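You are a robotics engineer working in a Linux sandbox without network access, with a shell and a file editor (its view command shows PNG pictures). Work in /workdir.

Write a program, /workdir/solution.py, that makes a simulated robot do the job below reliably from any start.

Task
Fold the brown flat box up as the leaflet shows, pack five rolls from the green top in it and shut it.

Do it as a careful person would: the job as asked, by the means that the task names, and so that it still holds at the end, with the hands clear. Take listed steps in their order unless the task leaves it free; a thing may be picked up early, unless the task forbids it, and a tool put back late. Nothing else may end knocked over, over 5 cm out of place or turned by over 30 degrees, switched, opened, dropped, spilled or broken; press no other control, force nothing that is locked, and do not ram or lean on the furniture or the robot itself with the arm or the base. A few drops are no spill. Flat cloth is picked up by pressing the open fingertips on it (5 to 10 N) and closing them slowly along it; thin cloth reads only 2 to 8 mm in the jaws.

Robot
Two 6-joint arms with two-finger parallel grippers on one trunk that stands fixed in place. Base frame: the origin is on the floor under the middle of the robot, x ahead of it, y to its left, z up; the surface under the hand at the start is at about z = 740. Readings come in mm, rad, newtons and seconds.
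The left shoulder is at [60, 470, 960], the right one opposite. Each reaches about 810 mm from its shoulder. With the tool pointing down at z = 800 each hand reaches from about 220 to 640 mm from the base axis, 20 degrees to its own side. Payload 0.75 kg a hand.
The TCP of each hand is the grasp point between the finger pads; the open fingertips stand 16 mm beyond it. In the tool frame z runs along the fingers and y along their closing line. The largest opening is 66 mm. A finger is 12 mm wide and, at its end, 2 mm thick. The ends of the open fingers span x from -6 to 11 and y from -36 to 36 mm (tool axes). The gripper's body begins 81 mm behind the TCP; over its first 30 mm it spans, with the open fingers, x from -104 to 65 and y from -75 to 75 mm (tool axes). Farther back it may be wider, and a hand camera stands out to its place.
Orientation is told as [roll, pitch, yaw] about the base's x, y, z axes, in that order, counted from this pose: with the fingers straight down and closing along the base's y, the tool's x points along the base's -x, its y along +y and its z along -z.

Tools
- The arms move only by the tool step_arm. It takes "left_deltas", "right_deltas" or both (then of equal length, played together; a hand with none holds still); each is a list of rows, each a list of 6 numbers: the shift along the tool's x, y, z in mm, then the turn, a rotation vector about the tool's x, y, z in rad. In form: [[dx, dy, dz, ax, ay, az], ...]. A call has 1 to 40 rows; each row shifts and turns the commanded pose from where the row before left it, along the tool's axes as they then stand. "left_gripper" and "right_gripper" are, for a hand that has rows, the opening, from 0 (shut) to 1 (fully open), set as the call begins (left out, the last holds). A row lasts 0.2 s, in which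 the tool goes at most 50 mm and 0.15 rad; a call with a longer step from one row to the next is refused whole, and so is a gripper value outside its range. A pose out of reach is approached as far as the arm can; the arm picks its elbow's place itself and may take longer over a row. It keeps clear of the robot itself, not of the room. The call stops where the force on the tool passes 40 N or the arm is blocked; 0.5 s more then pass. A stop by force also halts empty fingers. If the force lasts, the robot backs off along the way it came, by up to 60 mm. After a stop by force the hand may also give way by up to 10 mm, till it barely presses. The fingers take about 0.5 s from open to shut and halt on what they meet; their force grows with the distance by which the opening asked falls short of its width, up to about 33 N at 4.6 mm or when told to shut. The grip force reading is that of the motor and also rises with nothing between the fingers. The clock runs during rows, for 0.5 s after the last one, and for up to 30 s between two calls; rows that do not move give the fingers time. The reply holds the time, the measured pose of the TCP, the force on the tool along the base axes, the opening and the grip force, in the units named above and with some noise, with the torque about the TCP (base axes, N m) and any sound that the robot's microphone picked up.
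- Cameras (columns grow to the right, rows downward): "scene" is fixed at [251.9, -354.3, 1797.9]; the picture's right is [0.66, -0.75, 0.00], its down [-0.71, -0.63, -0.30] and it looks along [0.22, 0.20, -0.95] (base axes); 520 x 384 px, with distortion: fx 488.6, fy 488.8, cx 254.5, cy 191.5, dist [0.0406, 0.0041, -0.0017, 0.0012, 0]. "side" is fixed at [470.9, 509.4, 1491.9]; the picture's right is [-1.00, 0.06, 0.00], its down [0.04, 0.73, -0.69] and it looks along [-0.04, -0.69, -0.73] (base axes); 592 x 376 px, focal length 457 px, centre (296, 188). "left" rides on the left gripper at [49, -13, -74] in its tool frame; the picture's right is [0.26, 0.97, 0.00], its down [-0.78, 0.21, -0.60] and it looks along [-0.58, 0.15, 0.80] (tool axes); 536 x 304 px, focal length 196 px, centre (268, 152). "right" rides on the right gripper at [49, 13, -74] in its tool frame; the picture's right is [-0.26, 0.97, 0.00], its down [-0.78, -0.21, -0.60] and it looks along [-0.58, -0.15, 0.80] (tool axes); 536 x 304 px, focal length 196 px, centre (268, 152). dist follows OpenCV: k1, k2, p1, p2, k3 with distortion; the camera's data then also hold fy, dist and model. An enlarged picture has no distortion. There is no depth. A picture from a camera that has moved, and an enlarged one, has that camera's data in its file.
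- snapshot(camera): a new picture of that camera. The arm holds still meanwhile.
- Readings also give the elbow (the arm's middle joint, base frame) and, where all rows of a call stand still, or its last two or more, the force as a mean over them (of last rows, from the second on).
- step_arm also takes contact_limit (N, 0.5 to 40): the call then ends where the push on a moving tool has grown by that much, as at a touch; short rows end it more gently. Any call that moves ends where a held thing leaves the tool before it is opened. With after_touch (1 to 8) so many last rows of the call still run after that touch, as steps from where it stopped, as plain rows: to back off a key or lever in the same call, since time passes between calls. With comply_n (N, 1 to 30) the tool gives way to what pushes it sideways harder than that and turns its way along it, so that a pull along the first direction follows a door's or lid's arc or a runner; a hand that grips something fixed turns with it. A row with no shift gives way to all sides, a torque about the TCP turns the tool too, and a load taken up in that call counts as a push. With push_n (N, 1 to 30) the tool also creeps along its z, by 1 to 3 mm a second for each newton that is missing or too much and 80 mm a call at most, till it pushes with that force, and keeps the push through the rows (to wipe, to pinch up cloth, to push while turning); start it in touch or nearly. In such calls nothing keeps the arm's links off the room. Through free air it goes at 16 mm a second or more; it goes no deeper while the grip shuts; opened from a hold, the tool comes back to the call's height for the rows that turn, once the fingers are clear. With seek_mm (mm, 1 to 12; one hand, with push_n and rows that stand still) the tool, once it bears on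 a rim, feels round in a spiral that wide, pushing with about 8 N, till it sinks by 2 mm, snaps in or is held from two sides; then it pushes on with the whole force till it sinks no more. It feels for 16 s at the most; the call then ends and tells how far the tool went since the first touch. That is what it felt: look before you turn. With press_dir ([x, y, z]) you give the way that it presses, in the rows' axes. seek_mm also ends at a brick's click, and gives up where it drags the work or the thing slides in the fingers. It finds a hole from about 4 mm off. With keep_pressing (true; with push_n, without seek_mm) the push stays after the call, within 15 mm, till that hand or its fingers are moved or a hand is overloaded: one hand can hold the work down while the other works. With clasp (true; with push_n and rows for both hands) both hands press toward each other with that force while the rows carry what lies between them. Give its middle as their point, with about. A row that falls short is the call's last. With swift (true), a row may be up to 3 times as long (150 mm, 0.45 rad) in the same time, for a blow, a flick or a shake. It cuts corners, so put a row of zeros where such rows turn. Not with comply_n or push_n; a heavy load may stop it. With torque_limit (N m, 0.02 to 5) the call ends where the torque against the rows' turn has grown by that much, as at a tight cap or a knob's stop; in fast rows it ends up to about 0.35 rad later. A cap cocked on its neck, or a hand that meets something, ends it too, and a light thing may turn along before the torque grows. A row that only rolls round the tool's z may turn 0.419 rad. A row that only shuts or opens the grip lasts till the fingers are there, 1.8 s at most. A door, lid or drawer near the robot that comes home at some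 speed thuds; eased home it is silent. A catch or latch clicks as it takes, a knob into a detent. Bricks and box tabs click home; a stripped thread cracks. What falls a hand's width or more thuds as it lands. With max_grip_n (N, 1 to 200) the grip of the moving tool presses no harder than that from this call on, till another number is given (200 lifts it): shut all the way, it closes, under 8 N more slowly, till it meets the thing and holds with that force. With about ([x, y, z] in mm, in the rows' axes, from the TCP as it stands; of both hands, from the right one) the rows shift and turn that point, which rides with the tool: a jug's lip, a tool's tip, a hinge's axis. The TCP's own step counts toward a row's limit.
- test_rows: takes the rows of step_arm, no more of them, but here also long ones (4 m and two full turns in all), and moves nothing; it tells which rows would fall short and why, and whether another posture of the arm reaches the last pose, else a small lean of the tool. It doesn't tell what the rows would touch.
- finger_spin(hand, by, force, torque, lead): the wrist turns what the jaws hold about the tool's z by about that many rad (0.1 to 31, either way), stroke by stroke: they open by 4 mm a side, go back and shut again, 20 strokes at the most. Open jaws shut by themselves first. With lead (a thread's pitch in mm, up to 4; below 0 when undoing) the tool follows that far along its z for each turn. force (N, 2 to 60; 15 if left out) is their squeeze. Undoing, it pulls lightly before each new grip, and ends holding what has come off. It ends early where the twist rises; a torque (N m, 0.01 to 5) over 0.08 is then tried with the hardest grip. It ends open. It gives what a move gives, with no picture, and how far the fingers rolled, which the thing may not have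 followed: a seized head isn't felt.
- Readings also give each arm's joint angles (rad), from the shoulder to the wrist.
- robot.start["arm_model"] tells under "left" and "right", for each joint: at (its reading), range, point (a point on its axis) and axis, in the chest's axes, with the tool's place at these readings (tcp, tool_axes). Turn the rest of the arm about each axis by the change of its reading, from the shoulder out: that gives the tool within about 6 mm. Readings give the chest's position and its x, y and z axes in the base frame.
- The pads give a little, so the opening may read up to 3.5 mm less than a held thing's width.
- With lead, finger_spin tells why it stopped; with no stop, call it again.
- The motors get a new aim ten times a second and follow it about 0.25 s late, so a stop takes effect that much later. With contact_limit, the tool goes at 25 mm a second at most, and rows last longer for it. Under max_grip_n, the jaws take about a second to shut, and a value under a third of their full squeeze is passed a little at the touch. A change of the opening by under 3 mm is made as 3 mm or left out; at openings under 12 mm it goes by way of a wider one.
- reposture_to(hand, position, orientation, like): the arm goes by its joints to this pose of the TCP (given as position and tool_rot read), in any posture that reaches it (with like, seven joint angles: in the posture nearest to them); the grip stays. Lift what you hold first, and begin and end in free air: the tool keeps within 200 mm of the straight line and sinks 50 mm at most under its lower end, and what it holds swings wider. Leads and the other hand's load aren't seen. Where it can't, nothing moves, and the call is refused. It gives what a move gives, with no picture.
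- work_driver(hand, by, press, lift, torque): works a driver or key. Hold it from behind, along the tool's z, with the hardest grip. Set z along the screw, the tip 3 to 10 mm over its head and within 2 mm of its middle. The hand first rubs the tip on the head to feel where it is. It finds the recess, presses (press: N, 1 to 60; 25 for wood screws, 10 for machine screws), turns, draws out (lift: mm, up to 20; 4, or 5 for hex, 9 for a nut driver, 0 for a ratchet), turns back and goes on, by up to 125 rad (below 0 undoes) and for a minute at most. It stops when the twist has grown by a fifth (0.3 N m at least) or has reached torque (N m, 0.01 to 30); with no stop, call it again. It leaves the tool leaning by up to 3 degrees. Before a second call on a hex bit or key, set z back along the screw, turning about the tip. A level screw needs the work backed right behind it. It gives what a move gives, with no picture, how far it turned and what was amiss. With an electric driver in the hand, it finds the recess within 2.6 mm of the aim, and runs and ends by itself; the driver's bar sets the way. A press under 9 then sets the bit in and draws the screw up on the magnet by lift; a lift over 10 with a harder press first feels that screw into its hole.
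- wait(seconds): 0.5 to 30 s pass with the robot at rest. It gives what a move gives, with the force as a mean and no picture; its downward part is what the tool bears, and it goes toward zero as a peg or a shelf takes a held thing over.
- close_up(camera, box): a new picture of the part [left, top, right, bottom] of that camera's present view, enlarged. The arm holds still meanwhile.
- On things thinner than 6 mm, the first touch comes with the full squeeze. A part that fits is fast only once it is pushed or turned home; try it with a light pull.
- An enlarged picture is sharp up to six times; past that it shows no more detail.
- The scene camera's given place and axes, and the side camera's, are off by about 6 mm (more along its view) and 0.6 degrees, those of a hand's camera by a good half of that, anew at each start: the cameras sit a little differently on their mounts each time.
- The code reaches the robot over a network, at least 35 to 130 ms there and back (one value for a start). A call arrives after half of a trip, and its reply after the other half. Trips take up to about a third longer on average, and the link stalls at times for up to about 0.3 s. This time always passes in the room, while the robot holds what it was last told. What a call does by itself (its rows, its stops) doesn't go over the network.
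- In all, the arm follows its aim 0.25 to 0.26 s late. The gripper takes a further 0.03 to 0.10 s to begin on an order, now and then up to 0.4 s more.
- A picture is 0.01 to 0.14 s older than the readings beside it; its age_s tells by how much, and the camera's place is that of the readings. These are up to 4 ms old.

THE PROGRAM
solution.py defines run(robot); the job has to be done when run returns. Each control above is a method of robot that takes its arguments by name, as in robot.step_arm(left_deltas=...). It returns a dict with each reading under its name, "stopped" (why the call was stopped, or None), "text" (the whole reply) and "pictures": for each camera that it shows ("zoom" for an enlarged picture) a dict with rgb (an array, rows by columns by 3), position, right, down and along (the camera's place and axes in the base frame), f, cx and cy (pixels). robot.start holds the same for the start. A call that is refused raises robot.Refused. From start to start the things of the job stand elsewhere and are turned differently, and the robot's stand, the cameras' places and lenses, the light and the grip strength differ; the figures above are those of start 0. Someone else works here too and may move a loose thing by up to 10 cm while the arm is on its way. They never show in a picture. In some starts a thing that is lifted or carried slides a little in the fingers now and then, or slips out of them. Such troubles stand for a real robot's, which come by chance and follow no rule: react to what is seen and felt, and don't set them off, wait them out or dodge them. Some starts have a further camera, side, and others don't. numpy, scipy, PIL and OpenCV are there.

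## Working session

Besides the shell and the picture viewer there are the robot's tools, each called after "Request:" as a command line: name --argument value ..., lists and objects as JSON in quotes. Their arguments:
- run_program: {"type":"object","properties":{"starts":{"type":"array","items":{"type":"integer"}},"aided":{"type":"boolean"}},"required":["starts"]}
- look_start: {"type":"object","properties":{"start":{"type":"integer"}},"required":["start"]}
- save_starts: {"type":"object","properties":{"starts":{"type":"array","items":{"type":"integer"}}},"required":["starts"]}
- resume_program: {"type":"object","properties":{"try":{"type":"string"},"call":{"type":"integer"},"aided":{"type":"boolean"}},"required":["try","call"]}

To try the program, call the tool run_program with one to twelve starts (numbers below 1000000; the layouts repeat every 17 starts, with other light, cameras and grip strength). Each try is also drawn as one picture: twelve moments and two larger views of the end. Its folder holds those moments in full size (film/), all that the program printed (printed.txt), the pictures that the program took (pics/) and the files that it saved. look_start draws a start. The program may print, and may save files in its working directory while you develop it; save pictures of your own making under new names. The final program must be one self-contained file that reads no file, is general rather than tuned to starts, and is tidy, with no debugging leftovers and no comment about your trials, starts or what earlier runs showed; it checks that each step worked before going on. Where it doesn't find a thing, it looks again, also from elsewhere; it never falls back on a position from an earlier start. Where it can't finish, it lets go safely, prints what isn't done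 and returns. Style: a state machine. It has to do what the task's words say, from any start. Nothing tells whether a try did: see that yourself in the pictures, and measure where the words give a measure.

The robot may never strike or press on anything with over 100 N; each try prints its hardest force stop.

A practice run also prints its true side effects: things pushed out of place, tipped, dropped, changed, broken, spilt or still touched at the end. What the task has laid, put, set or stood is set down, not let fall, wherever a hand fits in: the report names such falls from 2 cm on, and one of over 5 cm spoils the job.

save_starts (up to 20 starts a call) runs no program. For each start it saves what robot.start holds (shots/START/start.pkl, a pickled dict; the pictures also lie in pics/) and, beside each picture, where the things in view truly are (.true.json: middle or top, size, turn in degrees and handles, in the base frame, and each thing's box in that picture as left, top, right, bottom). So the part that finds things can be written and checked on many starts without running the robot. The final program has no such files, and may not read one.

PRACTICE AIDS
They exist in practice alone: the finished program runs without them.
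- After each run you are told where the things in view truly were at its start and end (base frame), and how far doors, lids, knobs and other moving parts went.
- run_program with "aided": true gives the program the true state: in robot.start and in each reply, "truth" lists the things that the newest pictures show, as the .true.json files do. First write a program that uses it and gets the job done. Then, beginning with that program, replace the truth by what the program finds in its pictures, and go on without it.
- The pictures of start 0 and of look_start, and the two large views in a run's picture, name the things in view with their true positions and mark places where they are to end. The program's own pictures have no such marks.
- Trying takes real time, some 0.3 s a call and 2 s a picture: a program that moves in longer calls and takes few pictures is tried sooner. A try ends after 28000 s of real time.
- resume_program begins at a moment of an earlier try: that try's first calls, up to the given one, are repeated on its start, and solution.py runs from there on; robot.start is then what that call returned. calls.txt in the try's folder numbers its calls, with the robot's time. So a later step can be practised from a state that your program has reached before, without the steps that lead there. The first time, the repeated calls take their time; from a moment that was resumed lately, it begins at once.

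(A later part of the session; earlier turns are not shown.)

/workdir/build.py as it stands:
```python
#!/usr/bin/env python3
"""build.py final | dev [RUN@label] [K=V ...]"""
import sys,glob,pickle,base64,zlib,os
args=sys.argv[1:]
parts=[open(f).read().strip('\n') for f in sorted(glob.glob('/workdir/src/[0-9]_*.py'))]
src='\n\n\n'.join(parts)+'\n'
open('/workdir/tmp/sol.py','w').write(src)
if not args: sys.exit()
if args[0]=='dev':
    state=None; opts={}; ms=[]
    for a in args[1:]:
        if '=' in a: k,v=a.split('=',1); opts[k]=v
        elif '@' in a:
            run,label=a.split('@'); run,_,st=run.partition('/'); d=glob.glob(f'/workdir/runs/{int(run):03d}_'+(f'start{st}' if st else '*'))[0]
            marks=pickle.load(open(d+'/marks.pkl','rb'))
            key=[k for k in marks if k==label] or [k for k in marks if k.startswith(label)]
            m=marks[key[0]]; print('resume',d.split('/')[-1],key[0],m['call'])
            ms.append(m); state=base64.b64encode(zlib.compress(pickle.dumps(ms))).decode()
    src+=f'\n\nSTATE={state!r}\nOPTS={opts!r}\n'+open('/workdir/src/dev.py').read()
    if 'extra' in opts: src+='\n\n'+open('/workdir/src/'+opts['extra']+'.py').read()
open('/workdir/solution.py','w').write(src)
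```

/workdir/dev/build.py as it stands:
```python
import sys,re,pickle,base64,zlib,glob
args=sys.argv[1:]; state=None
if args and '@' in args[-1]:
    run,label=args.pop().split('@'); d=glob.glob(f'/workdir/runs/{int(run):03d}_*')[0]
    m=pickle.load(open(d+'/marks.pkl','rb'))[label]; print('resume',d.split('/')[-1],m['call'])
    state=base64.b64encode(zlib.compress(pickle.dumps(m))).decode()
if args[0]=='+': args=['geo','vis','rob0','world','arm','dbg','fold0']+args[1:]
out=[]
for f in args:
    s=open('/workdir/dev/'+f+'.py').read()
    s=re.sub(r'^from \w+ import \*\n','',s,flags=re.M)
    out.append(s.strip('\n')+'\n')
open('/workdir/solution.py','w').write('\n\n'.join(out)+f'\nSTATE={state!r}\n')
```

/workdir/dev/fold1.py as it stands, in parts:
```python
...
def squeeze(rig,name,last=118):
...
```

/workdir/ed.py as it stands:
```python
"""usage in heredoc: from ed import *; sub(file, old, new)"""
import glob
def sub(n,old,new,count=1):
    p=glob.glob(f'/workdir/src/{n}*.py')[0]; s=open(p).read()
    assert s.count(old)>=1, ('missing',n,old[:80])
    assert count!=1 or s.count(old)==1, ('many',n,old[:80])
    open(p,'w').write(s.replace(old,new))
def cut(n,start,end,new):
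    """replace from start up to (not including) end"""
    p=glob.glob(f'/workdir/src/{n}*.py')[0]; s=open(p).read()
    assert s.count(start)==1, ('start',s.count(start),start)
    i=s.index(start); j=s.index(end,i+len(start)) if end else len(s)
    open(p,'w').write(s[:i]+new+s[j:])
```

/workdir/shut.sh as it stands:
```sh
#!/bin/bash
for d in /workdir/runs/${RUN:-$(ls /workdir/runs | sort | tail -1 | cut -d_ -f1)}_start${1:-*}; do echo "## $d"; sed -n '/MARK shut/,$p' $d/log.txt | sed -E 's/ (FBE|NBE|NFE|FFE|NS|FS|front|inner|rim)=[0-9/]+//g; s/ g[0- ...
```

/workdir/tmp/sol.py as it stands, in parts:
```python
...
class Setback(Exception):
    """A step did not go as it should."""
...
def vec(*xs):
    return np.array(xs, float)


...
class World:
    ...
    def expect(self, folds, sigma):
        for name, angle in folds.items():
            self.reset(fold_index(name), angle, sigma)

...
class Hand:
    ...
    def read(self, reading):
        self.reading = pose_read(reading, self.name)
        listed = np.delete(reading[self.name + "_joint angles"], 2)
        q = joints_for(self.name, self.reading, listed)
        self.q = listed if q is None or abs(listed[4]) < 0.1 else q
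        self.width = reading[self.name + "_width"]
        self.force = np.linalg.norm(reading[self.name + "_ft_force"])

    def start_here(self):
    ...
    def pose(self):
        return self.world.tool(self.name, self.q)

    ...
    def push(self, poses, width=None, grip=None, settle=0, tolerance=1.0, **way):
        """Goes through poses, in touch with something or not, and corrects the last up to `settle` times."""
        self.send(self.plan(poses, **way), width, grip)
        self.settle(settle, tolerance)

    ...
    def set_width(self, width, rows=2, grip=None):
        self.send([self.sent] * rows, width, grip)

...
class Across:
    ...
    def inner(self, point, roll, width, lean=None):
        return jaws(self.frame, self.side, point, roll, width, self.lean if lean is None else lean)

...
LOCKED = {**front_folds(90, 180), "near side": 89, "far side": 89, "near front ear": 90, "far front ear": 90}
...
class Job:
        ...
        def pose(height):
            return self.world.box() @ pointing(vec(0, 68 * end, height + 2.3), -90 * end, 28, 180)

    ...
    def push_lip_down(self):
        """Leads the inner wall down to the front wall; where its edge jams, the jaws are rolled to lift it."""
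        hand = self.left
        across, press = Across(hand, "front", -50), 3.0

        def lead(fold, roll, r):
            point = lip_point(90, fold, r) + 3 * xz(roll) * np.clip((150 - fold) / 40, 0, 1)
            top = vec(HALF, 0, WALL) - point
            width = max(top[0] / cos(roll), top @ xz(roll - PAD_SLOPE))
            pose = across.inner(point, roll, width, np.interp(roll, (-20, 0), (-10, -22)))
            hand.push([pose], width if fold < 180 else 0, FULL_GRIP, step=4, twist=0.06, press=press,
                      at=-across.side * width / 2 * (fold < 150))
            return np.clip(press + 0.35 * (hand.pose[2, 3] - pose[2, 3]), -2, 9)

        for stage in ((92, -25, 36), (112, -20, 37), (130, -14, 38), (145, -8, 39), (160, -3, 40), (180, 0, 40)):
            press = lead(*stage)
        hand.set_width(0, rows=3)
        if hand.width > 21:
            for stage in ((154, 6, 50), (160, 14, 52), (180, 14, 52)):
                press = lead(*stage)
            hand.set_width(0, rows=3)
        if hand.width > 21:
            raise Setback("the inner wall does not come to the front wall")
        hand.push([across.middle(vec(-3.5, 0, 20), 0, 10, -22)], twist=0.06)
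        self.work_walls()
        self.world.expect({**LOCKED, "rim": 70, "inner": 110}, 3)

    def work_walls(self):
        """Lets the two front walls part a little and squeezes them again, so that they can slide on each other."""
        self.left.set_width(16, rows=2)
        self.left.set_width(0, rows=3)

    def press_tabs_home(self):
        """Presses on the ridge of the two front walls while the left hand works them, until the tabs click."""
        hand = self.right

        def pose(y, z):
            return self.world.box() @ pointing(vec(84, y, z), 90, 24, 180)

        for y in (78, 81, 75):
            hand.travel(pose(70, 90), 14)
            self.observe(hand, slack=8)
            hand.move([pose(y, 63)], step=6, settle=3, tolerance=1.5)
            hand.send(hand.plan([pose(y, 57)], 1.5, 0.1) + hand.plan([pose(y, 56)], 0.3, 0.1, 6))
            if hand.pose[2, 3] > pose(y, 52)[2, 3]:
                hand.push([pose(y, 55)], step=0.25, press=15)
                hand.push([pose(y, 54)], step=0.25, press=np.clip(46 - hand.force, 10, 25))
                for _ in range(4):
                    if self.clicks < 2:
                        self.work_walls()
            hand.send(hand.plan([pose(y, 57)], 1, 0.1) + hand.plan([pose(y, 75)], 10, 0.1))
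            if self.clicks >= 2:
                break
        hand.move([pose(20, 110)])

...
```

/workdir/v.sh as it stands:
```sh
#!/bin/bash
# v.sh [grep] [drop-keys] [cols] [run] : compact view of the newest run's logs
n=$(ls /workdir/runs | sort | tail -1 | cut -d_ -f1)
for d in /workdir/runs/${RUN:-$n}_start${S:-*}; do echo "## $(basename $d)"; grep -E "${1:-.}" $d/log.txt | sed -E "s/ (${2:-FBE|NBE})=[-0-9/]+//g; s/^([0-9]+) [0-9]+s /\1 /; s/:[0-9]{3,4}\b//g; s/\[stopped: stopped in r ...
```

```bash
cd /workdir; ./v.sh "lead|push_lip|press_tabs|work_|let_front|click|SETBACK|check_front|look_at|MARK|Error" 'NBE|FBE|back|lid|tuck|NW|FW|FFE|NFE' 150
```

```text
## 095_start3
=== MARK lip_over.379 real 0
=== MARK lock.405 real 18
406 lead L5 tip -44,69,49 miss 6,3,1 w38 g2 F-5,11,6 | FS=87 front=90 inner=19 NS=86 rim=72 box 392 -87 0 
407 lead L3 tip -44,68,45 miss 6,2,7 w35 g1 F-5,14,12 | FS=87 front=91 inner=32 NS=87 rim=72 box 392 -87 0 
408 lead L3 tip -49,70,29 miss 1,3,-2 w31 g2 F-0,1,2 | FS=90 front=90 inner=38 NS=90 rim=98 box 391 -87 0 [held 3]
410 lead L1 tip -49,70,27 miss 1,3,-4 w31 g3 F6,-7,9 | FS=90 front=90 inner=40 NS=90 rim=98 box 391 -87 0 
411 lead L3 tip -56,74,15 miss -6,5,-12 w28 g2 F-1,4,8 | FS=90 front=90 inner=57 NS=90 rim=97 box 388 -84 1 
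412 lead L2 tip -54,74,16 miss -4,2,-7 w23 g14 F-7,16,4 | FS=90 front=89 inner=62 NS=90 rim=97 box 389 -86 0 
413 lead L2 tip -53,76,20 miss -3,-2,-2 w22 g30 F-6,14,5 | FS=90 front=89 inner=66 NS=90 rim=95 box 391 -85 0 UP 743 1 
414 push_lip_down L3 tip -53,77,20 miss -3,-2,-1 w22 g29 F-6,14,6 | FS=90 front=89 inner=67 NS=90 rim=94 box 391 -84 0 UP 743 1 
415 lead L3 tip -50,71,15 miss -0,2,-3 w30 g1 F-6,15,5 | FS=90 front=89 inner=62 NS=90 rim=95 box 391 -89 -2 
416 lead L3 tip -50,74,16 miss -0,0,-1 w32 g10 F-8,21,6 | FS=90 front=90 inner=64 NS=90 rim=95 box 391 -88 -2 
417 lead L3 tip -49,75,23 miss 1,-6,12 w11 g32 F5,-14,2 | FS=90 front=90 inner=110 NS=90 rim=70 box 392 -94 -2 UP 745 2 
418 push_lip_down L3 tip -48,75,25 miss 2,-7,14 w10 g32 F7,-18,3 | FS=90 front=90 inner=110 NS=90 rim=70 box 392 -94 -2 UP 746 3 
419 push_lip_down L5 tip -55,79,16 miss -5,1,-5 w8 g27 F8,-18,-6 | FS=90 front=90 inner=110 NS=90 rim=70 box 387 -89 -1 
420 work_walls L2 tip -55,79,16 miss -5,1,-5 w15 g4 F6,-17,-6 | FS=89 front=89 inner=98 NS=89 rim=74 box 387 -86 -1 
421 work_walls L3 tip -55,79,17 miss -5,1,-4 w8 g31 F6,-14,0 | FS=88 front=90 inner=110 NS=88 rim=70 box 387 -89 -1 
422 press_tabs_home R8 tip 86,71,103 miss 2,1,13 w14 g0 F-1,-2,4 | FS=88 front=90 inner=110 NS=88 rim=70 box 387 -89 -1 
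423 SEE right press_tabs_home ok box 396 -90 -1.1 err [ 8.9 -1.  -0.1] front=87/90 rim=67/70
424 press_tabs_home R5 tip 89,81,75 miss 5,3,12 w14 g0 F-7,-7,3 | FS=88 front=90 inner=110 NS=88 rim=70 box 387 -88 -1 
425 press_tabs_home R1 tip 86,79,68 miss 2,1,5 w14 g0 F2,3,4 | FS=88 front=90 inner=110 NS=88 rim=70 box 388 -88 -1 
426 press_tabs_home R1 tip 84,78,61 miss -0,-0,-2 w14 g0 F-6,-6,3 | FS=88 front=90 inner=110 NS=88 rim=70 box 388 -88 -1 
427 press_tabs_home R1 tip 85,80,74 miss 1,2,11 w14 g0 F4,3,-6 | FS=88 front=90 inner=110 NS=88 rim=70 box 388 -88 -1 
428 press_tabs_home R8 tip 85,75,56 miss 1,-3,-0 w14 g0 F1,2,9 | FS=88 front=90 inner=110 NS=88 rim=70 box 387 -88 -1 
429 press_tabs_home R4 tip 85,74,56 miss 1,-4,1 w13 g0 F4,9,16 | FS=88 front=90 inner=110 NS=88 rim=70 box 387 -88 -1 UP 743 1 
430 press_tabs_home R4 tip 85,73,56 miss 1,-5,2 w13 g0 F5,14,29 | FS=88 front=90 inner=107 NS=88 rim=73 box 386 -88 -1 UP 743 1 
431 work_walls L2 tip -55,81,17 miss -5,2,-4 w16 g0 F4,-12,-6 | FS=89 front=90 inner=97 NS=89 rim=82 box 386 -89 -1 [heard: click, click]
432 work_walls L3 tip -55,81,17 miss -5,2,-4 w8 g34 F2,-1,0 | FS=89 front=90 inner=97 NS=89 rim=84 box 386 -89 -2 
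433 press_tabs_home R5 tip 87,82,93 miss 3,4,18 w14 g0 F-2,-1,-7 | FS=89 front=90 inner=97 NS=89 rim=84 box 386 -89 -2 
434 press_tabs_home R3 tip 85,22,126 miss 1,2,16 w14 g0 F16,12,-4 | FS=89 front=90 inner=97 NS=89 rim=84 box 386 -89 -2 
435 let_front_go L2 tip -55,81,18 miss -6,2,-3 w34 g0 F2,-5,-5 | FS=89 front=90 inner=96 NS=89 rim=83 box 386 -89 -2 
436 let_front_go L3 tip -55,80,78 miss -5,1,-8 w34 g0 F-1,4,-7 | FS=89 front=90 inner=96 NS=89 rim=83 box 386 -89 -2 
437 look_at_front L8 tip -49,123,121 miss -4,-1,-4 w66 g0 F11,-15,-2 | FS=89 front=90 inner=96 NS=89 rim=83 box 386 -89 -2 
438 SEE left look_at_front ok box 384 -88 -1.4 err [-1.8  1.3  0.6] front=90/90 rim=81/83 inner=98/96
=== MARK lid_flaps.438 real 40
```

```bash
cd /workdir; python3 - <<'E'
from ed import *
sub(4,'''        self.force = np.linalg.norm(reading[self.name + "_ft_force"])
''','''        self.force, self.borne = np.linalg.norm(reading[self.name + "_ft_force"]), reading[self.name + "_ft_force"][2]
''')
cut(6,'        for stage in ((92, -25, 36)','        self.world.expect({**LOCKED, "rim": 70','''        def squeeze():
            width = max(hand.width + 6, 16)
            hand.push([across.inner(vec(-3.5 - width / 2, 0, 18), 0, width, -22)], width, twist=0.06, settle=1,
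                      tolerance=4)
            hand.set_width(0, rows=3)

        for stage in ((92, -25, 36), (112, -20, 37), (130, -14, 38), (145, -8, 39), (160, -3, 40), (180, 0, 40)):
            press = lead(*stage)
        squeeze()
        for _ in range(2):
            if hand.width > 13:
                for stage in ((154, 6, 50), (160, 14, 52), (180, 14, 52)):
                    press = lead(*stage)
                squeeze()
        if hand.width > 13:
            raise Setback("the inner wall does not come to the front wall")
''')
cut(6,'    def work_walls(self):','    def press_tabs_home(self):','')
sub(6,'''                hand.push([pose(y, 54)], step=0.25, press=np.clip(46 - hand.force, 10, 25))
                for _ in range(4):
                    if self.clicks < 2:
                        self.work_walls()
''','''                for stroke in range(6):
                    if self.clicks >= 2:
                        break
                    if stroke % 2 == 0:
                        more = np.clip(min(31 - hand.borne, 36 - hand.force), 0, 10)
                        hand.push([pose(y, 54.5 - stroke / 4)], step=0.15, press=hand.press + more)
                    self.left.set_width(16, rows=2)
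                    self.left.set_width(0, rows=3)
''')
E
./build.py dev 082/16@lock.397 082/13@lock.392 082/3@lock.379 state=lip_over stop=lid_flaps setbacks=0
```

```text
resume 082_start16 lock.397 397
resume 082_start13 lock.392 392
resume 082_start3 lock.379 379
```

Request:
resume_program --try "082_start13" --call 392 --aided true

```text
start 13: the program ran to its end; ended at 717 s after 56 calls; force stops 2, the hardest at 40 N; side effects: band box is still touched; band box front is still touched; band box inner is still touched; picture: runs/096_start13/film.png
truly, at the start (base frame, mm): brown flat box middle [479.0, -197.0, 741.0], turned 167.0 degrees; roll middle [503.0, 81.0, 750.0], turned 87.0 degrees; brown flat box inside top [478.0, -199.0, 743.0], turned 167.0 degrees; roll middle [321.0, 63.0, 750.0], turned -100.0 degrees; roll middle [521.0, 210.0, 750.0], turned 50.0 degrees; roll middle [374.0, 164.0, 750.0], turned -63.0 degrees; roll middle [406.0, 54.0, 750.0], turned 21.0 degrees; brown flat box right side middle [349.0, -168.0, 741.0], turned to 0.0 degrees (shut 90.0, open 0.0); brown flat box right front ear middle [372.0, -63.0, 741.0], turned to -0.0 degrees (shut 90.0, open 0.0); brown flat box front wall middle [502.0, -92.0, 741.0], turned to -0.0 degrees (shut 90.0, open 0.0); brown flat box wall top middle [509.0, -63.0, 741.0], turned to -0.0 degrees (shut 90.0, open 0.0); brown flat box inner wall middle [515.0, -34.0, 741.0], turned to -0.0 degrees (shut 90.0, open 0.0); brown flat box right back ear middle [325.0, -273.0, 741.0], turned to 0.0 degrees (shut 90.0, open 0.0); brown flat box back wall middle [455.0, -303.0, 741.0], turned to -0.0 degrees (shut 90.0, open 0.0); brown flat box left side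 middle [609.0, -227.0, 741.0], turned to 0.0 degrees (shut 90.0, open 0.0); brown flat box left front ear middle [632.0, -122.0, 741.0], turned to -0.0 degrees (shut 90.0, open 0.0)
truly, at the end (base frame, mm): brown flat box middle [393.0, -91.0, 741.0], turned 179.0 degrees; roll middle [288.0, 211.0, 750.0], turned -68.0 degrees; brown flat box inside top [393.0, -93.0, 743.0], turned 179.0 degrees; roll middle [355.0, 207.0, 750.0], turned 122.0 degrees; roll middle [421.0, 208.0, 750.0], turned -79.0 degrees; roll middle [585.0, 210.0, 750.0], turned 46.0 degrees; roll middle [521.0, 210.0, 750.0], turned 50.0 degrees; brown flat box right front ear middle [317.0, -11.0, 769.0], turned to 89.8 degrees (shut 90.0, open 0.0); brown flat box inner wall middle [395.0, -16.0, 771.0], turned to 115.7 degrees (shut 90.0, open 0.0); brown flat box front wall middle [395.0, -9.0, 768.0], turned to 90.3 degrees (shut 90.0, open 0.0); brown flat box left front ear middle [473.0, -14.0, 769.0], turned to 89.8 degrees (shut 90.0, open 0.0); brown flat box wall top middle [395.0, -13.0, 796.0], turned to 64.1 degrees (shut 90.0, open 0.0); brown flat box left side middle [501.0, -93.0, 768.0], turned to 88.1 degrees (shut 90.0, open 0.0); brown flat box right side middle [286.0, -89.0, 768.0], turned to 88.1 degrees (shut 90.0, open 0.0); brown flat box left back ear middle [470.0, -171.0, 769.0], turned to 89.4 degrees (shut 90.0, open 0.0); brown flat box back wall middle [391.0, -199.0, 742.0], turned to 0.0 degrees (shut 90.0, open 0.0)
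truly, parts that move: brown flat box right side turns from 90 (shut) to 0 (open) degrees: 0 at the start, 0 to 137.7 on the way, 88.1 at the end; brown flat box right front ear turns from 90 (shut) to 0 (open) degrees: -0 at the start, -6.5 to 166.3 on the way, 89.8 at the end; brown flat box front wall turns from 90 (shut) to 0 (open) degrees: -0 at the start, -0.7 to 91.3 on the way, 90.3 at the end; brown flat box wall top turns from 90 (shut) to 0 (open) degrees: -0 at the start, -0.1 to 73.9 on the way, 64.1 at the end; brown flat box inner wall turns from 90 (shut) to 0 (open) degrees: -0 at the start, -0.1 to 115.8 on the way, 115.7 at the end; brown flat box right back ear turns from 90 (shut) to 0 (open) degrees: 0 at the start, -6.4 to 167.2 on the way, 87.3 at the end; brown flat box back wall turns from 90 (shut) to 0 (open) degrees: -0 at the start, -0 to 2.5 on the way, 0 at the end; brown flat box left side turns from 90 (shut) to 0 (open) degrees: 0 at the start, 0 to 142.3 on the way, 88.1 at the end
```

```bash
cd /workdir; ./v.sh "lead|squeeze|push_lip|press_tabs|work_|click|SETBACK|check_front|MARK|Error" 'NBE|FBE|back|lid|tuck|NW|FW|FFE|NFE' 150; RUN=082 ./shut.sh 7 | head -70
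```

```text
## 096_start13
=== MARK lip_over.392 real 0
=== MARK lock.419 real 21
420 lead L5 tip -42,70,49 miss 8,4,1 w39 g1 F-3,10,10 | FS=84 front=91 inner=32 NS=84 rim=59 box 396 -85 0 
421 lead L3 tip -41,66,48 miss 9,0,10 w36 g0 F-6,15,17 | FS=84 front=91 inner=43 NS=84 rim=55 box 396 -88 0 
422 lead L3 tip -50,73,22 miss -0,6,-9 w33 g1 F-4,7,7 | FS=88 front=89 inner=72 NS=88 rim=72 box 391 -82 1 
423 lead L3 tip -51,74,19 miss -1,5,-8 w28 g2 F-6,13,8 | FS=88 front=88 inner=80 NS=88 rim=73 box 391 -83 1 
424 lead L2 tip -51,75,17 miss -1,3,-6 w20 g2 F-6,14,4 | FS=88 front=89 inner=92 NS=88 rim=74 box 391 -86 1 
425 lead L2 tip -48,79,19 miss 2,0,-2 w8 g20 F0,1,4 | FS=88 front=90 inner=110 NS=88 rim=70 box 393 -88 0 UP 743 1 
426 squeeze L1 tip -48,78,19 miss 2,0,-1 w16 g4 F-1,1,7 | FS=88 front=89 inner=105 NS=88 rim=65 box 392 -85 0 
427 squeeze L3 tip -48,79,18 miss 2,0,-1 w8 g21 F0,1,8 | FS=88 front=90 inner=113 NS=88 rim=67 box 392 -89 0 
428 press_tabs_home R8 tip 81,66,85 miss -3,-4,-5 w14 g0 F-10,-10,2 | FS=88 front=90 inner=113 NS=88 rim=67 box 392 -89 0 
429 SEE right press_tabs_home ok box 390 -97 0.3 err [-2.2 -7.7  0.3] front=86/90
430 press_tabs_home R5 tip 84,76,59 miss 0,-2,-4 w14 g0 F-0,-1,4 | FS=88 front=90 inner=113 NS=88 rim=67 box 392 -89 0 
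431 press_tabs_home R1 tip 84,77,59 miss -0,-1,-4 w14 g0 F11,8,-5 | FS=88 front=90 inner=113 NS=88 rim=67 box 392 -89 0 
432 press_tabs_home R1 tip 84,79,65 miss -0,1,2 w14 g0 F6,4,-6 | FS=88 front=90 inner=113 NS=88 rim=67 box 392 -89 0 
433 press_tabs_home R1 tip 84,80,65 miss -0,2,2 w14 g0 F17,14,-5 | FS=88 front=90 inner=113 NS=88 rim=67 box 392 -89 0 
434 press_tabs_home R8 tip 84,76,56 miss 0,-2,0 w14 g0 F5,6,13 | FS=88 front=90 inner=113 NS=88 rim=67 box 392 -89 -1 
435 press_tabs_home R4 tip 84,76,56 miss 0,-2,1 w14 g0 F-3,5,22 | FS=88 front=90 inner=112 NS=88 rim=68 box 392 -89 -1 
436 press_tabs_home R4 tip 72,47,8 miss -12,-31,-46 w13 g0 F-3,5,14 | FS=88 front=90 inner=112 NS=88 rim=68 box 393 -89 -1 
437 press_tabs_home L2 tip -39,85,17 miss 1,-0,-2 w17 g1 F-3,10,4 | FS=88 front=90 inner=110 NS=88 rim=63 box 393 -89 -1 
438 press_tabs_home L3 tip -39,85,17 miss 2,-0,-2 w8 g21 F2,-3,2 | FS=88 front=90 inner=112 NS=88 rim=68 box 394 -90 -1 
439 press_tabs_home L2 tip -39,84,17 miss 1,-1,-3 w17 g2 F-1,1,4 | FS=88 front=90 inner=110 NS=88 rim=63 box 394 -89 -1 
440 press_tabs_home L3 tip -39,85,17 miss 1,-0,-3 w8 g21 F-5,11,3 | FS=88 front=90 inner=113 NS=88 rim=67 box 394 -89 -1 
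441 press_tabs_home R4 tip 72,44,3 miss -12,-34,-51 w13 g0 F-6,6,20 | FS=88 front=90 inner=113 NS=88 rim=67 box 394 -90 -1 
442 press_tabs_home L2 tip -40,85,16 miss 1,-1,-3 w17 g1 F-0,2,3 | FS=88 front=90 inner=110 NS=88 rim=64 box 394 -90 -1 
443 press_tabs_home L3 tip -40,84,16 miss 1,-1,-3 w8 g21 F-0,2,4 | FS=88 front=90 inner=115 NS=88 rim=65 box 394 -90 -1 
444 press_tabs_home L2 tip -40,84,16 miss 0,-1,-3 w17 g1 F-1,2,4 | FS=88 front=90 inner=111 NS=88 rim=63 box 394 -90 -1 
445 press_tabs_home L3 tip -40,84,16 miss 0,-1,-3 w8 g21 F-0,-1,5 | FS=88 front=90 inner=116 NS=88 rim=64 box 394 -91 -1 
446 press_tabs_home R4 tip 72,43,4 miss -12,-35,-49 w14 g1 F-4,-4,3 | FS=88 front=90 inner=116 NS=88 rim=64 box 393 -91 -1 [force 4]
!!! SETBACK lock stopped in row 4 (right hand): the force on the tool passed its limit at 40 N (the readings are from after the stop); the commanded p
## /workdir/runs/082_start7
=== MARK shut.767 real 595
768 look_at_lid:1783 R14 tip -149,-168,198 miss 1,2,-2 w66 F-5,-8,-1 | NW=81 tuck=68 box 399 24 1 
769 SEE right look_at_lid:1783 ok clash 0.01 1.0s box 397 18 0.5 err [-1.8 -5.7 -0.5]
770 shut:1808 L14 tip 3,130,83 miss 3,2,4 w66 F2,-1,4 | NW=81 tuck=68 box 399 24 1 
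771 SEE left shut:1808 ok clash 0.01 0.1s box 398 18 0.5 err [-0.6 -5.9 -0.5]
772 shut:1809 L6 tip -0,90,37 miss -0,5,-2 w0 F-7,7,4 | NW=81 box 399 24 1 
773 shut:1809 L1 tip 2,86,39 miss 2,1,-1 w0 F-8,6,5 | NW=81 box 399 24 1 
774 shut:1810 R17 tip 2,-351,39 miss 2,-2,0 w20 F-8,1,5 | tuck=68 box 399 23 1 
775 swing_lid_up:1543 R5 tip 1,-282,36 miss 1,-1,-0 w20 F-8,-1,6 | FW=81 tuck=68 box 399 23 1 
776 swing_lid_up:1546 R24 tip 1,-81,158 miss 1,-2,-2 w66 F-8,-8,2 | FW=81 lid=12 NW=81 tuck=68 box 399 23 1 
777 swing_lid_up:1549 R11 tip 3,-64,96 miss 3,0,3 w66 F2,-1,6 | back=90 FW=81 lid=34 box 399 22 1 
778 swing_lid_up:1549 R1 tip 2,-65,92 miss 2,-1,-0 w66 F3,-0,6 | back=90 FW=81 lid=34 box 399 22 1 
779 swing_lid_up:1549 R4 tip 5,-68,76 miss 5,1,9 w66 F-8,-11,13 | back=90 lid=40 box 399 23 1 
780 swing_lid_up:1549 R1 tip 6,-66,76 miss 6,2,9 w66 F-3,-8,17 | back=91 lid=40 box 400 24 1 
781 lower_lid:1566 R3 tip 8,-65,76 miss 8,3,16 w66 F-7,-12,17 | back=91 lid=40 box 401 25 1 
782 lower_lid:1566 R1 tip 9,-65,76 miss 9,3,16 w66 F-5,-8,26 | back=91 lid=40 box 401 25 1 
783 lower_lid:1566 R1 tip 12,-76,66 miss 12,-9,6 w66 F1,-5,28 | back=91 lid=40 box 401 25 1 
784 lower_lid:1566 R1 tip 12,-80,63 miss 12,-12,3 w66 F4,-4,33 | back=91 lid=40 box 401 25 1 
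785 lower_lid:1566 R2 tip 13,-79,63 miss 13,-15,7 w66 F-1,-9,37 | back=91 lid=40 box 402 25 1 
   stop; stopped in row 2 (right hand): the force on the tool passed its limit at 40 N (the readings are from after the stop); the commanded pose is n
786 lower_lid:1566 R2 tip 13,-79,64 miss 13,-17,12 w66 F3,1,2 | back=91 lid=40 box 402 26 1 [stopped: stopped in row 2 (right hand): the force on the 
!!! SETBACK shut stopped in row 2 (right hand): the force on the tool passed its limit at 40 N (the readings are from after the stop); the commanded p
788 let_go:1859 L2 tip 9,93,36 miss 5,5,-1 w29 F2,6,0 | back=91 lid=40 box 406 22 2 
789 let_go:1860 L6 tip 9,149,90 miss 1,-0,4 w30 F8,-5,-6 | back=91 FW=82 lid=40 box 406 22 2 
790 let_go:1859 R2 tip 17,-83,64 miss 4,-3,-0 w66 F-1,-4,8 | back=91 FW=82 lid=40 box 406 22 2 
791 let_go:1860 R6 tip 12,-132,118 miss -1,0,-1 w66 F11,6,-5 | back=58 FW=82 lid=23 tuck=68 box 403 43 2 
792 park:1209 L16 tip -99,412,244 miss -1,-1,-0 w66 F9,-2,1 | back=58 FW=82 lid=23 NW=78 tuck=68 box 403 43 2 
793 park:1209 R16 tip -106,-616,245 miss 0,1,1 w66 F-6,4,-5 | box 403 43 2 
794 SEE scene locate:1236 ok clash 0.01 0.2s box 400 34 2.0 err [-2.7 -8.6  0. ]
795 SEE scene recover:1870 ok clash 0.01 1.0s box 400 36 2.1 err [-2.8 -7.3  0.1]
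795 SEE scene recover:1870 ok clash 0.00 0.4s box 400 37 2.2 err [-2.9 -6.4  0.2]
=== MARK shut.795 real 655
796 look_at_lid:1783 R14 tip -150,-172,198 miss -0,-2,-2 w66 F-6,-9,-2 | back=45 FW=82 lid=20 NW=78 tuck=68 box 403 43 2 
797 SEE right look_at_lid:1783 ok clash 0.05 0.9s box 401 39 2.6 err [-1.6 -4.1  0.6] back=41/45 lid=24/20 NW=82/78
798 shut:1808 L14 tip 0,125,84 miss 0,-2,5 w66 F-8,6,3 | lid=20 NW=78 tuck=68 box 403 43 2 
799 SEE left shut:1808 ok clash 0.01 0.1s box 403 38 2.1 err [-0.3 -5.1  0.1] lid=24/20 NW=82/78
800 shut:1809 L6 tip -0,85,40 miss -0,0,1 w0 F-7,7,6 | NW=78 tuck=68 box 403 43 2 
801 shut:1809 L1 tip 0,84,39 miss 0,-1,-0 w0 F-8,5,5 | NW=78 tuck=68 box 403 42 2 
802 shut:1810 R17 tip 2,-350,40 miss 2,-2,0 w20 F-8,1,5 | box 403 41 2 
803 swing_lid_up:1543 R10 tip 1,-221,130 miss 1,0,1 w20 F2,-0,-7 | FW=82 lid=19 tuck=68 box 403 41 2 
804 swing_lid_up:1546 R13 tip -0,-78,159 miss -0,0,-1 w66 F-9,-8,1 | FW=82 lid=27 NW=78 tuck=68 box 403 41 2 
805 swing_lid_up:1549 R11 tip 3,-65,93 miss 3,-1,1 w66 F1,1,5 | back=90 FW=82 lid=35 box 403 41 2 
806 swing_lid_up:1549 R1 tip 2,-65,91 miss 2,-1,-1 w66 F0,-0,4 | back=90 FW=82 lid=36 box 403 41 2 
807 swing_lid_up:1549 R4 tip 5,-68,77 miss 5,1,9 w66 F-7,-11,12 | back=90 lid=40 box 405 42 3 
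808 swing_lid_up:1549 R1 tip 6,-67,76 miss 6,2,9 w66 F1,-7,14 | back=91 lid=40 box 405 42 3 
809 lower_lid:1566 R3 tip 7,-66,76 miss 7,2,17 w66 F-12,-14,16 | back=91 lid=40 box 406 43 3 
810 lower_lid:1566 R1 tip 9,-66,76 miss 9,2,16 w66 F-5,-6,25 | back=91 lid=40 box 406 43 3 
811 lower_lid:1566 R1 tip 11,-80,63 miss 11,-13,4 w66 F1,-4,27 | back=91 lid=40 box 406 43 3 
812 lower_lid:1566 R1 tip 11,-82,61 miss 11,-15,2 w66 F-3,-8,31 | back=91 lid=40 box 406 43 3 
   stop; stopped in row 2 (right hand): the force on the tool passed its limit at 40 N (the readings are from after the stop); the commanded pose is n
813 lower_lid:1566 R2 tip 12,-82,62 miss 12,-18,6 w66 F-3,-4,3 | back=91 lid=40 box 407 44 3 [stopped: stopped in row 2 (right hand): the force on the
!!! SETBACK shut stopped in row 2 (right hand): the force on the tool passed its limit at 40 N (the readings are from after the stop); the commanded p
815 let_go:1859 L2 tip 6,91,37 miss 4,5,-2 w29 F-0,7,-1 | back=91 lid=40 box 411 40 3 
816 let_go:1860 L6 tip 6,145,87 miss 0,-3,1 w30 F8,-4,-7 | back=91 FW=82 lid=40 box 411 40 3 
817 let_go:1859 R2 tip 16,-86,62 miss 4,-4,-0 w66 F0,-3,8 | back=91 FW=82 lid=40 box 411 40 3 
818 let_go:1860 R6 tip 14,-134,119 miss 1,1,0 w66 F10,7,-6 | back=58 FW=82 lid=23 tuck=68 box 408 61 4 
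819 park:1209 L15 tip -91,396,245 miss 0,-0,1 w66 F10,-2,2 | back=58 FW=82 lid=23 NW=77 tuck=68 box 408 61 4 
820 park:1209 R16 tip -128,-633,246 miss 1,1,2 w66 F-6,5,-5 | box 408 61 4 
821 SEE scene locate:1236 ok clash 0.02 0.2s box 405 52 4.0 err [-3.1 -8.5  0. ]
822 SEE scene recover:1870 ok clash 0.00 1.0s box 405 54 4.1 err [-3.5 -7.   0.1]
822 SEE scene recover:1870 ok clash 0.00 0.5s box 404 55 4.1 err [-3.6 -6.2  0.1]
=== MARK shut.822 real 717
823 look_at_lid:1783 R14 tip -150,-169,197 miss 0,1,-3 w66 F-5,-9,-2 | back=44 FW=82 lid=20 NW=77 tuck=68 box 408 61 4 
824 SEE right look_at_lid:1783 ok clash 0.04 1.0s box 405 57 4.5 err [-2.8 -4.4  0.5] back=40/44 lid=24/20 tuck=32/68 NW=82/77
825 shut:1808 L14 tip -3,128,80 miss -3,1,1 w66 F-5,4,3 | lid=20 NW=77 tuck=68 box 408 61 4 
826 SEE left shut:1808 ok clash 0.01 0.1s box 408 56 4.0 err [-0.2 -5.2  0. ] lid=24/20 tuck=32/68 NW=82/77
827 shut:1809 L6 tip -1,86,40 miss -1,1,-0 w0 F-6,7,6 | NW=77 tuck=68 box 408 61 4 
828 shut:1809 L1 tip 0,85,40 miss 0,0,0 w0 F-7,6,5 | NW=77 tuck=68 box 408 60 4 
829 shut:1810 R17 tip 2,-350,42 miss 2,-2,3 w20 F-8,1,5 | box 408 59 4 
```

```bash
cd /workdir; cat passes.py | head -30; for s in 3 5 7 9 12; do echo "== $s"; python3 passes.py 082_start$s lid_flaps NW FW tuck; done 2>&1 | cut -c1-200
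```

```text
import sys,re
# passes.py RUN_DIR STATE KEY : per pass: max fold, look result, box
d,state,keys=sys.argv[1],sys.argv[2],sys.argv[3:]
on=False; mx={}; out=[]
for l in open(f'/workdir/runs/{d}/log.txt'):
    if 'MARK' in l: on=f'MARK {state}.' in l; continue
    if not on: continue
    for k in keys:
        m=re.search(rf'\| .*\b{k}=(-?\d+)',l)
        if m: mx[k]=max(mx.get(k,-99),int(m.group(1))); mx['last'+k]=int(m.group(1))
    if 'stop;' in l: out.append('stop')
    if 'SEE' in l and ('fold_flap' in l or 'fold_ear' in l):
        if len([k for k in keys if k in mx]) and any(mx.get(k,0)>mx.get('last'+k,0)+8 for k in keys) or 'FAIL' in l:
            out.append(l.split()[0]+('FAIL' if 'FAIL' in l else '')+' max '+' '.join(f'{k}{mx[k]}' for k in keys if mx.get(k,0)>mx.get('last'+k,0)+8)+' -> '+' '.join(re.findall(rf'\b(?:{"|".join(keys)})=\S+',l)))
        mx={}
print(d,state,'; '.join(out))
== 3
082_start3 lid_flaps stop; 457 max NW61 -> NW=27/28; 482 max NW158 -> NW=94/85; 503 max FW22 -> FW=8/6; stop; 523 max FW64 -> FW=29/30; 546 max FW108 -> FW=55/55; 567 max FW168 -> FW=94/93; 586 max tu
== 5
082_start5 lid_flaps 489 max NW63 -> NW=29/30; 512 max NW154 -> NW=85/83; 532 max NW166 -> NW=99/94; 552 max FW22 -> FW=9/11; stop; 572 max FW65 -> FW=35/34; 595 max FW155 -> FW=84/84; 614 max FW165 -
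== 7
082_start7 lid_flaps stop; 498 max NW63 -> NW=27/29; 521 max NW153 -> NW=92/82; 542 max FW22 -> FW=10/10; stop; stop; 562 max FW59 -> FW=26/28; 585 max FW88 -> FW=44/43; 607 max FW152 -> FW=82/82; sto
== 9
082_start9 lid_flaps stop; 487 max NW60 -> NW=25/27; stop; 508 max NW72 -> NW=26/26; 532 max NW157 -> NW=87/85; 552 max FW21 -> FW=8/8; stop; 572 max FW62 -> FW=28/29; 595 max FW60 -> FW=30/31; 618 ma
== 12
082_start12 lid_flaps 506 max NW22 -> NW=3/4; 524 max NW64 -> NW=29/30; 548 max NW127 -> NW=69/69; 567 max NW167 -> NW=91/91; 587 max FW23 -> FW=10/12; 605 max FW61 -> FW=29/29; 628 max FW96 -> FW=44/
```

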